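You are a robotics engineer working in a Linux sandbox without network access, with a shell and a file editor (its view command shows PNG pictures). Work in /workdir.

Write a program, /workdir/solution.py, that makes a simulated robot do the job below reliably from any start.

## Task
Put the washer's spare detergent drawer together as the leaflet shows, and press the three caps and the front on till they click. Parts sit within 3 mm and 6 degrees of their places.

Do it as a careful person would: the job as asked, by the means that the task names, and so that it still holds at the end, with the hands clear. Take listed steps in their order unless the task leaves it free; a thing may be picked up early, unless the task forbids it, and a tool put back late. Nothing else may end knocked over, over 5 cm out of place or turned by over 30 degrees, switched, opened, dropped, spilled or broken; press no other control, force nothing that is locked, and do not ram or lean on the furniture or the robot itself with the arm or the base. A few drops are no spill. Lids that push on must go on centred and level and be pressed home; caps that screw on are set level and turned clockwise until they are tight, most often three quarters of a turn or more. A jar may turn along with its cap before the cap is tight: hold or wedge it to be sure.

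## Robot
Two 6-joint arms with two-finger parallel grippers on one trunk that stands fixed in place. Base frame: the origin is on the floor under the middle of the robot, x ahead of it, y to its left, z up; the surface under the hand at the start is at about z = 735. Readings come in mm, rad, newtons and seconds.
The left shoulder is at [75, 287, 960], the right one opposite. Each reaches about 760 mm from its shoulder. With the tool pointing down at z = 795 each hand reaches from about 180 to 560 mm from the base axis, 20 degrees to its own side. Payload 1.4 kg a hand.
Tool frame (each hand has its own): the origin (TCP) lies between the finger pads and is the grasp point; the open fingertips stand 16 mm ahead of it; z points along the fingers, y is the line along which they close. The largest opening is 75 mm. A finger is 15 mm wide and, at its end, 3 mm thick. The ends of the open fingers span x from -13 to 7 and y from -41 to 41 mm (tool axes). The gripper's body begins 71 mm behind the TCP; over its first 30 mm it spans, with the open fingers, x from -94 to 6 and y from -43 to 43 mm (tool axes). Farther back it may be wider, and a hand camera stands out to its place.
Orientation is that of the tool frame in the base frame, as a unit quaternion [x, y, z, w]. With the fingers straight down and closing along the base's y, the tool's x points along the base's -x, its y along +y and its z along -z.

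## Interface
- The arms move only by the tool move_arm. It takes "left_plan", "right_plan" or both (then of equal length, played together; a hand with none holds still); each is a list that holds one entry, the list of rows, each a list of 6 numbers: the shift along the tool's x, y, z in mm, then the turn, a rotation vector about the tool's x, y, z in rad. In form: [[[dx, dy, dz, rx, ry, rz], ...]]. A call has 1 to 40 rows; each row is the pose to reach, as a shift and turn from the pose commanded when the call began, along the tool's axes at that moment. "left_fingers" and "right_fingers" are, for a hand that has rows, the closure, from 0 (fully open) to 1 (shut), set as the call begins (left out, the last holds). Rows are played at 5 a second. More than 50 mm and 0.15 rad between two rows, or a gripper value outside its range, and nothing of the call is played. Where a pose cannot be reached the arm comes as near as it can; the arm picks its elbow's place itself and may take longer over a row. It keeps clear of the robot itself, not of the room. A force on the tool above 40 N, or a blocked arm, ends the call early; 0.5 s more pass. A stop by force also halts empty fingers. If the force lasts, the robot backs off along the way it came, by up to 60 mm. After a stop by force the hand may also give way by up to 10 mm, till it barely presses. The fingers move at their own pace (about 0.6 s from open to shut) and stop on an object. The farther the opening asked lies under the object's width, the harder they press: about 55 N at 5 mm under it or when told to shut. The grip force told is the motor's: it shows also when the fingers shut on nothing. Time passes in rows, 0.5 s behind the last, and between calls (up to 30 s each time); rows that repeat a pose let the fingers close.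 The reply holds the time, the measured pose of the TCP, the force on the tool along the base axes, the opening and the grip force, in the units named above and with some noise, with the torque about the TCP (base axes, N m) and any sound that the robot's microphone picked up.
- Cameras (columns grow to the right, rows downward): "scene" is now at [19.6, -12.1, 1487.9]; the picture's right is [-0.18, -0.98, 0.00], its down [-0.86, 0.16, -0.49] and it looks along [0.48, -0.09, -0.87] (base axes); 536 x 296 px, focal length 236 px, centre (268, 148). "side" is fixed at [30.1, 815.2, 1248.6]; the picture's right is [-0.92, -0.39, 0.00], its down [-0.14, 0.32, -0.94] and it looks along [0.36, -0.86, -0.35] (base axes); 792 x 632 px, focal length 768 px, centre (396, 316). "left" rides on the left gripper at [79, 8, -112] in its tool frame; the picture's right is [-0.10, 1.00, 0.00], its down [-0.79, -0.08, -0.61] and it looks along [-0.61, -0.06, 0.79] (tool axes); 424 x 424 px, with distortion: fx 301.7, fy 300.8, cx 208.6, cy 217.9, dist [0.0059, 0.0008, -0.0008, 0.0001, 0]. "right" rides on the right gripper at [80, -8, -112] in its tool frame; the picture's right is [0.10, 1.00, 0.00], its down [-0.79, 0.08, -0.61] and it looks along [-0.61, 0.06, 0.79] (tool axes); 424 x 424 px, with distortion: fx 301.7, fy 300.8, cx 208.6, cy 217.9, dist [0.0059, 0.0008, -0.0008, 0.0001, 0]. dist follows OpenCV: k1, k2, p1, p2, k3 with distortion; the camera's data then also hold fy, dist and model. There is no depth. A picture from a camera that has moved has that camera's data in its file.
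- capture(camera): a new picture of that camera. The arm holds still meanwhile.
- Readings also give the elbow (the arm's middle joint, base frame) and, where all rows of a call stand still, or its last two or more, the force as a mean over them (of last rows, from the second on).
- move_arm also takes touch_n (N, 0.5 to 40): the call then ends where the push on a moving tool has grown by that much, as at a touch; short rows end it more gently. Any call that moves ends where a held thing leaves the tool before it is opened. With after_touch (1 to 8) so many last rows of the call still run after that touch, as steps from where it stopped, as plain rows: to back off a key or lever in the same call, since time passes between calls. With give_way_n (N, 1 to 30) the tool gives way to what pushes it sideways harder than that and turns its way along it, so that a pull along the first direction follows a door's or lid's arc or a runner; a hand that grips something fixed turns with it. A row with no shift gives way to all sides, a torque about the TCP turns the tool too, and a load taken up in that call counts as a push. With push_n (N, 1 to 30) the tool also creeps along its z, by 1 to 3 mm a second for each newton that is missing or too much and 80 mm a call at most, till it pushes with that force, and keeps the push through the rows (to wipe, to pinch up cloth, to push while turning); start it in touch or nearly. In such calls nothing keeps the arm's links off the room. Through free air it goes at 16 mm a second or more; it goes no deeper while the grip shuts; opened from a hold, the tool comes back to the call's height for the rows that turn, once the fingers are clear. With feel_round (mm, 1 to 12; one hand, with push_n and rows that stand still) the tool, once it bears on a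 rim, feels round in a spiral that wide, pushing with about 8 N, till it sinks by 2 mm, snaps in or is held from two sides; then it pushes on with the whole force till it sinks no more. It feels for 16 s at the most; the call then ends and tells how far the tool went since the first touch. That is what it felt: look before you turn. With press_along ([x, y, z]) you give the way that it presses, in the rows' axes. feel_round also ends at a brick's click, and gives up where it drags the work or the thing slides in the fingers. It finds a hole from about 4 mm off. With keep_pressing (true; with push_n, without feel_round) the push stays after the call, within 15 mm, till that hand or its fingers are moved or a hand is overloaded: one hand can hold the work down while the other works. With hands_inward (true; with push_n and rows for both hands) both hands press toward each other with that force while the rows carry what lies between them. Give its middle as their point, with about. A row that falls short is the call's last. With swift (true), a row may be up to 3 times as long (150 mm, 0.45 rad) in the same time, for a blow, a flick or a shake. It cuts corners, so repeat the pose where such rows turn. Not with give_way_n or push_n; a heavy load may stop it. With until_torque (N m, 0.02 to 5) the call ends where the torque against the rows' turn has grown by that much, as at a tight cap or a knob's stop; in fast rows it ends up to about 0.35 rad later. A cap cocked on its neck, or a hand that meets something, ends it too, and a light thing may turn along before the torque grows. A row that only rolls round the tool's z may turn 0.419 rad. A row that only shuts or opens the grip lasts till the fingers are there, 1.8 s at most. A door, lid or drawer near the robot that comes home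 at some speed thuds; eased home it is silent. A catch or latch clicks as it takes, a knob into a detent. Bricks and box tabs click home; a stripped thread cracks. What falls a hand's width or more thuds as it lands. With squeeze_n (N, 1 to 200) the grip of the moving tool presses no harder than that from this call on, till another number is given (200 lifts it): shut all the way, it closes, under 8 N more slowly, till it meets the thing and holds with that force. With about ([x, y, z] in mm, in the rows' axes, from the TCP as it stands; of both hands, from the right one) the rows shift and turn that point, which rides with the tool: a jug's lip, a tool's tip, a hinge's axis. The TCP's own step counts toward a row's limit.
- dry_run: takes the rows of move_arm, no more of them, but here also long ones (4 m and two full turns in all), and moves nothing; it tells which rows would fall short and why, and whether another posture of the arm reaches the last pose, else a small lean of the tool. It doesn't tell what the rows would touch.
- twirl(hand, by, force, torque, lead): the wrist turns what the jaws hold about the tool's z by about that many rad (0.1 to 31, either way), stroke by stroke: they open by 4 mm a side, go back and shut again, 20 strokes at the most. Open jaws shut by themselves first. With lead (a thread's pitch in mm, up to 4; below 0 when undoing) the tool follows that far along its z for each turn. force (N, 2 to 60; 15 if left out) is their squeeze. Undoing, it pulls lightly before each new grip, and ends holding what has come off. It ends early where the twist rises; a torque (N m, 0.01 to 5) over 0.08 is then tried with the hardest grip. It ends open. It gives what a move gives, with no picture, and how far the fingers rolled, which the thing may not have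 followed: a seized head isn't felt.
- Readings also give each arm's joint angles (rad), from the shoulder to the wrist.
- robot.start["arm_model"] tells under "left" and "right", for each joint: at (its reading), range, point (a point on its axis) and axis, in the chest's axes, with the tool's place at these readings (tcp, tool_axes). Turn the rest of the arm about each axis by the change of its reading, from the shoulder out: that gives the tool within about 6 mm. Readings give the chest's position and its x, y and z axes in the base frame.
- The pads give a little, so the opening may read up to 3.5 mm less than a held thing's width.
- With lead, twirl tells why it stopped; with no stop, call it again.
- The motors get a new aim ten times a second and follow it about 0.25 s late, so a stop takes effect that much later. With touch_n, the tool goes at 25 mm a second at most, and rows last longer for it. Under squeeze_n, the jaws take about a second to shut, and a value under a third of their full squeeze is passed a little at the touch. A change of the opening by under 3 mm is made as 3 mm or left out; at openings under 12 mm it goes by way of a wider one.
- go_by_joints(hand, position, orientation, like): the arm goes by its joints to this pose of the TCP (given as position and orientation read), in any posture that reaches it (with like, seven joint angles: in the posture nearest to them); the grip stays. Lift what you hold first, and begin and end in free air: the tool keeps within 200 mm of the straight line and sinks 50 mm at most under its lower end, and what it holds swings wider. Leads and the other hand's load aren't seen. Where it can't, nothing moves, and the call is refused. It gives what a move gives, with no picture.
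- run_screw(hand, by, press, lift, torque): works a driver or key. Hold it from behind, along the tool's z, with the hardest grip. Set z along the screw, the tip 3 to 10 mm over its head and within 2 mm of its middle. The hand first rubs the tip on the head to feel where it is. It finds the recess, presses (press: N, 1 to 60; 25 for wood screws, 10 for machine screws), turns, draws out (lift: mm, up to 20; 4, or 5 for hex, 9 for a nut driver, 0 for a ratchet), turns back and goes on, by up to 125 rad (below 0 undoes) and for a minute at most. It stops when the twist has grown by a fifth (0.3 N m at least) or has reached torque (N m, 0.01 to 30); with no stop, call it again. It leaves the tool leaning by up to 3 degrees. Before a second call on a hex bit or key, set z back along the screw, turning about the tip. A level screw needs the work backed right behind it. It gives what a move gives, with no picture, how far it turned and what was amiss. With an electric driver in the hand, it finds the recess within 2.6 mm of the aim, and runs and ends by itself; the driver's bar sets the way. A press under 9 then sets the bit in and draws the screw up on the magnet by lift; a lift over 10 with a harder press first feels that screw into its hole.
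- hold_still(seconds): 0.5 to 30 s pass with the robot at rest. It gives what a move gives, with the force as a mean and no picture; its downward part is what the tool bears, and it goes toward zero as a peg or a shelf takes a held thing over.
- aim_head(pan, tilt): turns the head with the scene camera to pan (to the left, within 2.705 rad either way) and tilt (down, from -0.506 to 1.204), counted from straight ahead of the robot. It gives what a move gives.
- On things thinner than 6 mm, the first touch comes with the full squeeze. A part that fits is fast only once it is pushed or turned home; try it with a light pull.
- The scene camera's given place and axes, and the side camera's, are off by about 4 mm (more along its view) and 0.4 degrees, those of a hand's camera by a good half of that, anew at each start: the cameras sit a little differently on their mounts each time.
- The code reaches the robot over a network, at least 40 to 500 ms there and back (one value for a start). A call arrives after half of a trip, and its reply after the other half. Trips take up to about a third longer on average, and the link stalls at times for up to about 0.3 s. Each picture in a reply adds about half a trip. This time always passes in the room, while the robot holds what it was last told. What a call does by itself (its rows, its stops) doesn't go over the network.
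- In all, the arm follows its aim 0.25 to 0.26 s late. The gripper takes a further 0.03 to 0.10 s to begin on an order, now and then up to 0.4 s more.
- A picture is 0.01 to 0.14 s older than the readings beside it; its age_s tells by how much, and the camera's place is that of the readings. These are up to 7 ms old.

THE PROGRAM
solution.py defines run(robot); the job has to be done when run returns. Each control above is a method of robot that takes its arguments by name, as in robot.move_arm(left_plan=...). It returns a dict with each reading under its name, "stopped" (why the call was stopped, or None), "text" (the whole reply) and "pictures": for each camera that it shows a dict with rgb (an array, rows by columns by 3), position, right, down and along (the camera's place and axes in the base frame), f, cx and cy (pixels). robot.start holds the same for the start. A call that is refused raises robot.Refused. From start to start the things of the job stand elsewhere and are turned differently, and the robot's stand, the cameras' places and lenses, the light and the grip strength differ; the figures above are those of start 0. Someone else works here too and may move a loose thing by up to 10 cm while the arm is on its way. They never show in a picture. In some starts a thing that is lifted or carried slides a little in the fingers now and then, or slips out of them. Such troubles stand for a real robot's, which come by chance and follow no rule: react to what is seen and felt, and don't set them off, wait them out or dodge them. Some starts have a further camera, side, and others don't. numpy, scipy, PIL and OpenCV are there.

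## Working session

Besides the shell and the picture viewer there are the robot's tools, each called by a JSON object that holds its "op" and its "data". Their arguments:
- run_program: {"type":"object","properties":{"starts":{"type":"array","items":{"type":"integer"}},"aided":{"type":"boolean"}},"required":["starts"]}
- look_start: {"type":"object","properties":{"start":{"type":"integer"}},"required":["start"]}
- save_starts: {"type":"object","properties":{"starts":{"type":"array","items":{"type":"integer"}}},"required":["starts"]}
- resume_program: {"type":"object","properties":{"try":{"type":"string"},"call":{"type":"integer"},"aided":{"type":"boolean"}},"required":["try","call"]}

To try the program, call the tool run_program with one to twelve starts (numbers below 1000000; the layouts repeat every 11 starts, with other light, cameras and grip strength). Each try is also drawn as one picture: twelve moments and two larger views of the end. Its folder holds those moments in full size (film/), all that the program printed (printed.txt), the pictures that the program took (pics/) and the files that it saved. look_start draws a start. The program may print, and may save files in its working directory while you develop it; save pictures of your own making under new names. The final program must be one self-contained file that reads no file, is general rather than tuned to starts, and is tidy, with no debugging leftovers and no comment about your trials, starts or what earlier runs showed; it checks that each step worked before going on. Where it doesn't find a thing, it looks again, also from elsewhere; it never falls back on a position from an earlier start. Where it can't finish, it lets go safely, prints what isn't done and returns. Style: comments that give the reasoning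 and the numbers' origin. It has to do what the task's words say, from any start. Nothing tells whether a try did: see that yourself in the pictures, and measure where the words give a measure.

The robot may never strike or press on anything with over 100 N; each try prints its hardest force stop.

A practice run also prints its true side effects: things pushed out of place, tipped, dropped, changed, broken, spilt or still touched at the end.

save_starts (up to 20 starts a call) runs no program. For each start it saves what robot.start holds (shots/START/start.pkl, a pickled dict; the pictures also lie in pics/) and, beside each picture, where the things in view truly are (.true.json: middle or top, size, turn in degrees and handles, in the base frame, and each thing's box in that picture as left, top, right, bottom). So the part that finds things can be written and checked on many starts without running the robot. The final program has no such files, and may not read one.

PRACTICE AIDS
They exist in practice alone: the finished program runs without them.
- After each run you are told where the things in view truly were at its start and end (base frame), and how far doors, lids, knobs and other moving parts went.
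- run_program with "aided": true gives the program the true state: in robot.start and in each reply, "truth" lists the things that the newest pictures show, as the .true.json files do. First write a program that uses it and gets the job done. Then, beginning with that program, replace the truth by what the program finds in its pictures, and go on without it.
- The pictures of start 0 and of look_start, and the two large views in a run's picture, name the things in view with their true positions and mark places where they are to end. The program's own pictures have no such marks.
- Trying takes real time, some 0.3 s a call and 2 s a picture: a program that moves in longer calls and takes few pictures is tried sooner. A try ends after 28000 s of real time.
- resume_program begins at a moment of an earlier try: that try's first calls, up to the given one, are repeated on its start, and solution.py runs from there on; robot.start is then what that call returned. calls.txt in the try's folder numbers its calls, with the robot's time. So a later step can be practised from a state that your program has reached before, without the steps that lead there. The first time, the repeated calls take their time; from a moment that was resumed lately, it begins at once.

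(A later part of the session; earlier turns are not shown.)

```bash
cd /workdir && ls && wc -l src/* && cat src/80_job*
```

```text
dev
m.jpg
m.png
m0.png
m1.png
m3.png
m9.png
m_scene.png
m_side.png
pics
runs
shots
solution.py
src
src_011
src_013
src_015
src_021
start0
tl.py
y.png
z.png
   111 src/10_geom.py
    78 src/20_shape.py
    49 src/25_parts.py
   262 src/30_view.py
    92 src/40_belief.py
   302 src/50_arm.py
   557 src/60_things.py
   270 src/70_plan.py
   531 src/80_job.py
  2252 total


# ----------------------------------------------------------------- the job

SQUEEZE = 35        # N; keeps a part straight when its edge meets a rim, and spares thin plastic
SWIVEL = 3          # N; lets a part turn between the fingertips
STRONGEST = 38      # N; push fits need up to 25, the joints' friction takes the rest
SEARCH_SPOTS = np.transpose(grid((280, 430, 580), range(-450, 451, 180)))      # a look covers 13 cm round each
SLIGHT = spreads((0.2, 0.05, 0.4), (0.1, 1, 0.1))       # how a held part creeps between two looks
DRAGGED = spreads((3, 3, 0), (0, 0, 1))                 # how the shell gives way to a part that is put in


class Job:
    def __init__(self, robot):
        self.scene = Scene(robot)
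        self.arms = self.scene.arms

    # Moving about

    def park(self, arm):
        if np.abs(arm.q - arm.parking).max() > 5 * DEG:
            arm.move(route(self.scene, arm, arm.parking, arm.width))

    def travel(self, arm, goal, width=None):
        """Only one arm at a time is over the table, so the two can't meet."""
        for other in self.arms:
            if other is not arm:
                self.park(other)
        arm.move(route(self.scene, arm, goal, max(width or 0, arm.width)), width)

    def approach(self, arm, tool, within=1.5):
        """A straight move, repeated once for what friction left of it."""
        arm.line(tool)
        if norm(arm.pose[:3, 3] - tool[:3, 3]) > within:
            arm.line(tool)
        LOG('   approach', (to_step(inverse(tool) @ arm.pose) / spreads(1, 1)).round(1))  # DEV

    def lower(self, arm, tool):
        """Goes straight down to `tool`, or till something bears the hand. No step asks for more
        than 7 mm, which press with about 4 N."""
        while (height := arm.pose[2, 3] - tool[2, 3]) > 2:
            arm.line(shift(z=max(height - 7, 0)) @ tool, speed=4)
            LOG('   lower', round(height, 1), (arm.pose[:3, 3] - tool[:3, 3]).round(1))  # DEV
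            if arm.pose[2, 3] - tool[2, 3] > height - 2:
                break

    # Looking

    def look(self, arm, *things, seek=False):
        """Takes a picture and finds these things in it; `sharp` then tells which were found.
        With `seek` the last one is searched for if it isn't where it was."""
        scene, view = self.scene, self.scene.photograph(arm)
        SNAP(scene, arm, things, seek)  # DEV
        for thing in dict.fromkeys(things):
            if thing is arm.held:
                thing.loosen(SLIGHT)
            # The head camera can't tell how a small thing lies, so that is searched for anew.
            sure = thing.known and (thing.sharp or thing.parent or thing is scene.shell)
            thing.sharp = bool(sure and scene.follow(view, thing))
        thing = things[-1]
        if seek and not thing.sharp:
            thing.sharp = scene.search(view, thing)
        if thing is scene.front and thing.sharp and thing.parent is None:
            scene.check_front(view)
        SEEN(scene, view)  # DEV
        return thing.sharp

    def inspect(self, part, arms=None, distance=110, tries=3):
        """Looks at a part from above. If it doesn't show, looks again from another side: at best
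        from square to the earlier ones, since a thin part may have been edge-on."""
        scene, sides = self.scene, np.zeros((0, 2))
        near = [scene.shell] * bool(scene.shell.known and norm(part.centre - scene.shell.centre) < 200)

        def cost(way):
            price, arm, q = way
            alike = sides @ arm.forward(q)[:2, 0]
            return price + norm(q - arm.q) / 2 + (6 * alike ** 2 + 6 * np.maximum(alike, 0)).sum()

        for _ in range(tries):
            ways = [way for way in vantages(scene, part.centre, distance + part.shape.half[2])
                    if way[1] in (arms or self.arms) and not way[1].held]
            if not ways:
                break
            _, arm, q = min(ways, key=cost)
            sides = np.vstack([sides, arm.forward(q)[:2, 0]])
            self.travel(arm, q, FULL_WIDTH)
            if self.look(arm, *near, part, seek=True):
                return True
        return False

    def review(self):
        """Checks with the head camera that nothing has been moved, and finds what has."""
        scene = self.scene
        for arm in self.arms:
            self.park(arm)
        view = scene.overview()
        for part in scene.parts:
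            if part.parent is None and not (part.known and scene.follow(view, part, 0.2) is not False):
                part.sharp = False
                scene.adopt(view, part, scene.hunt(view, part, part.ways, 0.25)[1])
        scene.map_obstacles(view)
        SEEN(scene, view)  # DEV

    def find(self, part):
        """Finds a part afresh: at its last place, else where the head camera shows it, else all
        over the table, from that last place outward."""
        last = part.centre[:2]
        if part.parent not in self.scene.stands:
            part.attach(None)
        part.sharp = False
        if self.inspect(part):
            return
        part.lose(last)
        self.review()
        if part.known and self.inspect(part):
            return
        for spot in sorted(SEARCH_SPOTS, key=lambda spot: norm(spot - last)):
            part.lose(spot)
            if self.inspect(part, tries=1):
                return
        part.lose(last)
        raise Trouble(f'the {part.name} is not to be seen')

    def begin(self):
        scene = self.scene
        for arm in self.arms:
            arm.move([HIGH + (arm.q[0], 0, 0, 0, 0, 0), arm.parking], FULL_WIDTH)
        if not any(scene.survey(scene.overview(pan)) for pan in (0, 0.25, -0.25)):
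            raise Trouble('the board with the parts is not to be seen')
        for arm in self.arms:
            for share in 0, 0.3, -0.3, 1:
                self.travel(arm, HIGH + share * (arm.parking - HIGH))
                if scene.calibrate(arm):
                    break
            # The shell is large and full of edges, so a look at it tells much of the arm's errors.
            self.inspect(scene.shell, [arm], 150, 2)

    # Picking and placing

    def reach_for(self, part, aim):
        """Brings the open fingers to 26 mm before the grip that `aim()` plans. The plan stands
        unless a look shows the part elsewhere."""
        if not part.sharp:
            hop = aim()
            if not (part.known and np.isfinite(hop.cost) and self.inspect(part, [hop.arm], tries=1)):
                self.find(part)
        for _ in range(5):
            hop, planned = aim(), part.pose
            if not np.isfinite(hop.cost):
                raise Blocked(part)
            arm, tool = hop.arm, hop.symmetry @ hop.grip.tool
            width = openings(self.scene, hop.grip, (part.pose @ tool)[None], [part])[1][0]
            LOG('  hop', part.name, arm.side, round(hop.cost, 1), hop.grip.width, width, 'lean', round(np.arccos(-(part.pose @ tool)[2, 2]) / DEG), 'last', hop.last, hop.end[:3, 3].round())  # DEV
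            self.travel(arm, arm.solve(part.pose @ tool @ shift(z=-HOVER)), width)
            if self.look(arm, part) and close(part.pose, planned, 20, 15):
                planned = part.pose
                arm.move([arm.solve(part.pose @ tool @ shift(z=-26))], speed=15)
                if self.look(arm, part) and close(part.pose, planned, 8, 8):
                    return hop
            if not part.sharp:
                part.failures[arm.number, hop.number] += 0.5
                self.find(part)
        raise Trouble(f'the {part.name} doesn\'t keep still')

    def pick(self, part, aim):
        """Takes a part with the grip that `aim()` plans for it, and lifts it."""
        hop = self.reach_for(part, aim)
        arm, grip, width = hop.arm, hop.grip, hop.arm.width
        part.attach(part.parent, hop.symmetry)
        part.failures[arm.number, hop.number] += 1      # till the grip has proved good
        self.approach(arm, part.pose @ grip.tool)
        if grip.sink:
            self.lower(arm, shift(z=-grip.sink) @ part.pose @ grip.tool)
        arm.squeeze(SQUEEZE)
        LOG('   gripped', arm.width, grip.width, (to_step(inverse(part.pose @ grip.tool) @ arm.pose) / spreads(1, 1)).round(1))  # DEV
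        # The pads give by up to 3.5 mm.
        if not max(1.2, grip.width - 4) < arm.width < grip.width + 2:
            part.sharp = False
            self.withdraw(arm, width)
            raise Trouble(f'the {part.name} isn\'t rightly between the fingers')
        # The fingers centre the part and square it up; it keeps its place between them.
        part.source = part.pose
        part.attach(arm)
        offset = to_step(part.local @ grip.tool) * (1, 0, 1, 0, 1, 0)
        part.put(arm, to_pose(offset) @ inverse(grip.tool), spreads((1.2, 0.3, 1.2), (0.5, 2, 0.5)))
        if grip.sink:
            part.loosen(spreads((1, 0, 2), (3, 6, 1)))
        arm.held, arm.grip = part, hop.number
        arm.line(shift(z=HOVER) @ arm.pose)
        part.failures[arm.number, hop.number] -= self.look(arm, part)
        return hop

    def withdraw(self, arm, width):
        arm.open(min(width, FULL_WIDTH))
        arm.line(arm.pose @ shift(z=-HOVER))

    def release(self, arm, width):
        part, arm.held = arm.held, None
        part.attach(None)
        self.withdraw(arm, width)

    def set_down(self, arm, pose):
        scene, part = self.scene, arm.held
        self.travel(arm, arm.solve(shift(z=HOVER) @ pose @ inverse(part.local)))
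        self.look(arm, part)
        arm.line(shift(z=8) @ pose @ inverse(part.local))
        self.look(arm, part)
        self.lower(arm, shift(z=-18) @ pose @ inverse(part.local))
        LOG('   set down', (to_step(inverse(pose) @ part.pose) / spreads(1, 1)).round(1))  # DEV
        self.release(arm, arm.width + 20)
        if scene.rests(part, pose):
            part.put(None, scene.settled(part, part.pose), spreads((3, 3, 0.4), (0.3, 0.3, 3)))
            part.sharp = True
            self.look(arm, part)
        else:
            self.find(part)

    def convey(self, part, aim):
        """Hop by hop till the last one, which is returned with the part in the hand."""
        for _ in range(8):
            hop = aim() if part.parent in self.arms else self.pick(part, aim)
            if not np.isfinite(hop.cost):
                raise Blocked(part)
            if hop.last:
                return hop
            self.set_down(hop.arm, hop.end)
        raise Trouble(f'the {part.name} won\'t come nearer')

    def set_aside(self, part):
        """Takes a part to the open table. If no grip can lay it down level, it is let go aslant to
        find its own rest; if there is no room, it is put back."""
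        def aim():
            up = part.pose[2, :3]
            steady = max(np.vstack([rest[2] @ part.symmetries[:, :3, :3] for rest in part.rests[:part.steady]]), key=up.dot)
            for share in 1, 0.5, 0:
                hop = plan(self.scene, part, spare_places(self.scene, part, [upward(unit(up + share * (steady - up)))]))
                if np.isfinite(hop.cost):
                    return hop
            return plan(self.scene, part, part.source[None]) if part.parent in self.arms else hop

        hop = self.convey(part, aim)
        self.set_down(hop.arm, hop.end)

    def make_way(self, part):
        """Does something about a part that can't be taken to its seat. If it can be gripped, it is
        fetched out; else the nearest thing that keeps the fingers from it is moved. The shell is
        moved if that is the thing, or if the seat is out of reach."""
        scene = self.scene

        def free_of(other):
            ignore = other, *(p for p in scene.parts if p.done and other is scene.shell)
            return np.isfinite(pick_costs(scene, part, ignore)[0]).any()

        if part.parent in self.arms:
            return self.set_aside(part)
        if part.host and np.isinf(seat_costs(scene, part, part.host.pose @ part.seat[None])).all():
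            return self.bring_shell(part)
        loose = [p for p in scene.parts if p.parent is None and p.known]
        other = next(filter(free_of, [part, *sorted(loose, key=lambda p: norm(p.centre - part.centre))]), None)
        if other is None:
            self.find(part)
        elif other is scene.shell or other.parent:
            self.bring_shell(part)
        else:
            self.set_aside(other)

    def bring_shell(self, away_from=None):
        scene, held = self.scene, self.scene.shell.parent
        sites, prices, crowds = shell_sites(scene)
        good = [i for i, crowd in enumerate(crowds) if away_from not in crowd and not (held and crowd)]
        if not good:
            raise Trouble('there is no room for the drawer')
        scene.site = sites[good[0]]
        for part in crowds[good[0]]:
            self.set_aside(part)
        good = [i for i in good if set(crowds[i]) <= set(crowds[good[0]])]
        hop = self.convey(scene.shell, lambda: plan(scene, scene.shell, sites[good], prices[good] - prices[good[0]]))
        self.set_down(hop.arm, hop.end)
        scene.site = scene.shell.pose
        scene.shell.done |= scene.shell.sharp

    def stand_up(self, divider):
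        """A divider that lies flat can be taken only by its edges, square to the fingers. Held
        lightly by its tab, with its foot against the board's edge, it swivels between the
        fingertips as the hand swings it upright."""
        scene = self.scene
        # The arm that raises it has to reach its slot too, even if it ends somewhat askew.
        upright = [grip.width == TAB and not grip.sink for grip in divider.grips]
        seating = np.minimum(seat_costs(scene, divider, scene.shell.pose @ divider.seat[None])[0][:, upright], 80)
        extra = np.where([grip.width == TAB for grip in divider.grips], seating.mean(1, keepdims=True) - seating.min(), np.inf)
        hop = self.convey(divider, lambda: plan(scene, divider, *ledges(scene, divider), extra=extra))
        arm, ledge = hop.arm, inverse(scene.board.pose) @ hop.end
        inward = -unit(hop.end[:3, 2] * (1, 1, 0))
        self.travel(arm, arm.solve(frame(place=HOVER * Z - 10 * inward) @ hop.end @ inverse(divider.local)))
        self.look(arm, scene.board, divider)
        slanted = scene.board.pose @ ledge
        self.lower(arm, frame(place=-10 * inward) @ slanted @ inverse(divider.local))
        arm.squeeze(SWIVEL)
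        # The pivot is where the fingertips pinch it; at the end the fingers point along the tab.
        pivot = shift(z=FINGER[0, 0] - 1.5)
        across = inverse(divider.local) @ pivot
        along = frame(align(across[:3, 2], -Z) @ across[:3, :3], across[2, 3] * Z)
        upright = frame(align(slanted[:3, 2], Z) @ slanted[:3, :3], slanted[:3, 3])
        # The arm is soft, so the command leads by what the hand has lagged; 1 cm pushes with 2 N.
        # While the divider is nearly flat, only that push keeps its foot from riding over the edge.
        lead = 0.
        for share in 0, 0, 0.2, 0.4, 0.7, 1, 1:
            tool = between(slanted, upright, share) @ between(across, along, share) @ inverse(pivot)
            arm.line(frame(place=lead * inward + (1 - share) * (10 * inward - 4 * Z)) @ tool, speed=4)
            lead = np.clip(lead + (tool - arm.pose)[:3, 3] @ inward, 0, 15)
            LOG('   swing', share, round(lead, 1), round((arm.pose - tool)[:3, 3] @ inward, 1), round((arm.pose - tool)[2, 3], 1))  # DEV
        arm.squeeze(SQUEEZE)
        divider.put(arm, pivot @ inverse(along), spreads((3, 0.3, 4), (1, 12, 1)))
        arm.line(shift(z=HOVER) @ arm.pose)
        if not self.look(arm, divider):
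            raise Trouble(f'the {divider.name} hasn\'t come upright')
        LOG('   stood up', (to_step(divider.local @ along @ inverse(pivot)) / spreads(1, 1)).round(1), along[2, 3].round())  # DEV

    # Fitting

    def seat_plan(self, part):
        return plan(self.scene, part, (part.host.pose @ part.seat)[None], host=part.host)

    def seat_tool(self, part, hook, aside, z, tip):
        """The tool's pose that holds a part z above its entry, with these shares of the hook's
        offset and tip."""
        tipped = frame(turn(tip * hook.tip), hook.corner + aside * hook.clear + (part.entry + z) * Z)
        return part.host.pose @ part.seat @ tipped @ frame(place=-hook.corner) @ inverse(part.local)

    def watch(self, arm):
        """Looks at the held part and at its seat, if need be again from 8 cm higher."""
        part = arm.held
        for _ in range(2):
            if self.look(arm, self.scene.shell, part.host, part) and part.host.sharp:
                return
            arm.line(shift(z=80) @ arm.pose)
        raise Trouble(f'the {part.name} or its seat is not to be seen')

    def thread(self, arm, hook):
        """Tries to get the held part past the rim of its seat; tells whether it went in."""
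        part = arm.held
        tool = partial(self.seat_tool, part, hook)
        self.travel(arm, arm.solve(tool(1, hook.lead + 25, 1)))
        self.watch(arm)
        for _ in range(3):
            corner = carry(part.local, hook.corner[None])[0]
            arm.settle(tool(1, hook.lead + 6, 1), corner, 1)
            self.watch(arm)
            miss = carry(arm.pose, corner[None])[0] - carry(tool(1, hook.lead + 6, 1), corner[None])[0]
            LOG('   miss', miss.round(2), hook.corner.round())  # DEV
            if norm(miss[:2]) < 1.5:
                break
        arm.descend(miss[2] + 9 + hook.lead / 2)
        LOG('   dipped', (to_step(inverse(tool(0, 0, 1) @ part.local @ frame(place=hook.corner)) @ part.pose @ frame(place=hook.corner)) / spreads(1, 1)).round(1))  # DEV
        # Leaning on the rim with 5 mm of command gives about 1 N, too little to move the shell.
        snug = -5 / norm(hook.clear)
        arm.line(tool(snug, hook.lead / 2 - 5, 1), tool(snug, -7, 0.3), tool(snug / 2, -8, 0), speed=3)
        LOG('   hooked', (part.offset() - part.entry * np.eye(6)[2]).round(1))  # DEV
        for wiggle in False, True:
            if wiggle:
                share = np.linspace(0, 1, 19)[1:]
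                spiral = (rz(share * 6 * np.pi) @ X) * (2 + 6 * share[:, None])
                arm.line(*frame(place=spiral) @ tool(0, part.offset()[2] - part.entry - 4, 0), speed=3)
                LOG('   wiggled', (part.offset() - part.entry * np.eye(6)[2]).round(1))  # DEV
            self.lower(arm, tool(0, part.stop - 7 - part.entry, 0))
            LOG('   went', part.offset().round(1))  # DEV
            if part.offset()[2] < (part.entry + part.stop) / 2:
                # A thin part can also go down beside its seat, or else it has dragged the shell along.
                if norm(part.offset()[:2]) > 3.8:
                    self.scene.shell.loosen(DRAGGED)
                    self.look(arm, self.scene.shell, part.host, part)
                if norm(part.offset()[:2]) < 3.8:
                    return True
                break
        part.loosen(2 * SLIGHT)
        arm.line(shift(z=part.entry - part.offset()[2] + hook.lead + 20) @ arm.pose)
        return False

    def fit_in(self, hop):
        """Puts the held part into its seat, as far as it goes by itself."""
        arm, part = hop.arm, hop.arm.held
        seat, end = part.host.pose @ part.seat, hop.end @ hop.grip.tool @ part.local
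        part.attach(arm, min(part.symmetries, key=lambda turned: norm(end @ turned - seat)))

        def cost(hook):
            """A corner on the camera's side is seen best."""
            return reach_costs(arm, self.seat_tool(part, hook, 0, 0, 1)) - unit(hook.corner) @ part.local[0, :3]

        best = sorted(part.hooks, key=cost)[:3]
        part.failures[arm.number, arm.grip] += 1        # tells against this grip if there is another try
        if not any(self.thread(arm, hook) for hook in (best * 6)[:6]):
            raise Trouble(f'the {part.name} won\'t go in')
        height = part.offset()[2]
        self.release(arm, arm.width + 12)
        self.check_seat(arm, part, height)

    def check_seat(self, arm, part, height):
        """Looks how a part sits that was let go or pressed at this height; that may shift the shell."""
        snapped = part.snaps and any(arm.snapped for arm in self.arms)
        self.scene.shell.loosen(DRAGGED)
        part.sit(*((0, 0.3) if snapped else (max(height, 0), 2)))
        if not self.look(arm, self.scene.shell, part.host, part) and not snapped:
            self.find(part)
        part.snaps &= not snapped
        LOG('   rests', part.offset().round(2), part.snaps)  # DEV

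    def press_home(self, part):
        """Presses on a part's crown with the shut fingertips."""
        def crown():
            return carry(part.pose, part.crown[None])[0]

        def cost(way):
            """The command runs ahead of the bent arm, and it too has to keep clear of the trunk.
            The tips are 12 mm wide along the tool's x; that goes across a divider's thin edge."""
            price, arm, q = way
            balls, bent = hand_balls(0), arm.forward(q + arm.bend(q, STRONGEST, Z * FINGER[0, 0]))
            price += max((balls[:, 3] - trunk_distance(carry(bent, balls[:, :3]))).max(), 0)
            return price + norm(q - arm.q) + 10 * (part in self.scene.dividers) * abs(bent[:3, 0] @ part.pose[:3, 1])

        ways = vantages(self.scene, crown(), FINGER[0, 0] + 25, 0, (0,))
        if not ways:
            raise Blocked(part)
        _, arm, q = min(ways, key=cost)
        self.travel(arm, q, 0)
        for _ in range(2):
            if not self.look(arm, self.scene.shell, part.host, part):
                return self.find(part)
            touch = frame(arm.true_pose(q)[:3, :3], crown() + Z * FINGER[0, 0])
            arm.settle(shift(z=4) @ touch, Z * FINGER[0, 0], 1.2)
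        arm.descend(arm.pose[2, 3] - touch[2, 3] + 3)
        way = part.offset()[2]
        # A hard landing may halt the arm; the look tells what came of it.
        bear(arm.press, touch, np.inf if part.snaps else way - 1.5, STRONGEST)
        height = way + min(arm.pose[2, 3] - touch[2, 3], 0)
        arm.line(shift(z=HOVER) @ arm.pose)
        self.check_seat(arm, part, height)

    def install(self, part):
        LOG('PART', part.name)  # DEV
        scene = self.scene
        if not part.known or (part.seated and not part.sharp):
            self.find(part)
        # If the shell has been pushed up to the board, that would keep the front from going down.
        under = carry(scene.shell.pose @ part.in_shell, part.shape.corners)
        if (scene.level(*under.T[:2]) > under[:, 2] + 3).any():
            return self.bring_shell()
        if part.parent in self.arms or not part.seated:
            if part in scene.dividers and part.parent not in scene.stands and not self.seat_plan(part).last:
                self.stand_up(part)
            self.fit_in(self.convey(part, lambda: self.seat_plan(part)))
        # The task allows 3 mm, and a look is good to about 1. A snap can pass unheard between two
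        # calls, so after three full presses a look that shows no gap will do.
        for allowed in 1.2, 2, 2.5:
            if part.seated and (part.snaps or part.offset()[2] > allowed):
                self.press_home(part)
        if not part.seated or part.offset()[2] > (1 if part.snaps else 2.5):
            self.find(part)
            raise Trouble(f'the {part.name} isn\'t home')
        part.done = True
        part.sit(0, 0.3)
        self.scene.take_stock()
        for arm in self.arms:
            arm.snapped = False

    # Putting things right

    def recover(self, wanted=()):
        """Finds what has fallen or been moved, and sets down what is still held, unless it is wanted."""
        for arm in self.arms:
            if arm.holding:
                arm.line(shift(z=HOVER) @ arm.pose)
                self.look(arm, arm.held)
            elif part := arm.held:
                self.release(arm, arm.width + 12)
                part.lose(part.centre[:2])
                self.find(part)
        self.review()
        for arm in self.arms:
            if arm.held and not (arm.held in wanted and arm.held.sharp):
                self.set_aside(arm.held)

    def advance(self, step, tries):
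        """One more try at a step of the leaflet, with the part that has had the fewest."""
        part = min(step, key=tries.get)
        try:
            # What hasn't gone in after two tries with one grip is set down and taken anew.
            self.recover([p for p in step if tries[p] % 3 < 2])
            if part.host is None:
                return self.bring_shell()
            part = min(step, key=lambda p: (p.parent not in self.arms, tries[p], not p.seated, self.seat_plan(p).cost))
            self.install(part)
        except Blocked as blocked:
            LOG('BLOCKED', blocked)  # DEV
            self.make_way(blocked.part)
        finally:
            tries[part] += 1

    def assemble(self):
        scene = self.scene
        self.begin()
        tries = dict.fromkeys(scene.parts, 0)
        for step in [scene.shell], scene.dividers, scene.inserts, scene.caps, [scene.front]:
            while left := [part for part in step if not part.done and tries[part] < 12]:
                bear(self.advance, left, tries)
            if not all(part.done for part in step):
                return

    def work(self):
        bear(self.assemble)
        for _ in range(3):
            if any(arm.held for arm in self.arms):
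                bear(self.recover)
        for arm in self.arms:
            bear(self.park, arm)
        missing = [part.name for part in self.scene.parts if not part.done]
        print('Not done: ' + ', '.join(missing) if missing else 'The drawer is put together.')


def bear(action, *arguments):
    """Does something, and only reports it if it goes wrong. That also covers a refused call or a
    fit that breaks down: whatever happens, the hands have to end empty and clear."""
    try:
        action(*arguments)
    except Exception as trouble:
        print(trouble)
        LOG('TROUBLE', trouble if isinstance(trouble, Trouble) else 'CRASH ' + traceback.format_exc())  # DEV
        if not isinstance(trouble, Trouble): print('CRASH', traceback.format_exc()[-300:])  # DEV


def run(robot):
    Job(robot).work()
```

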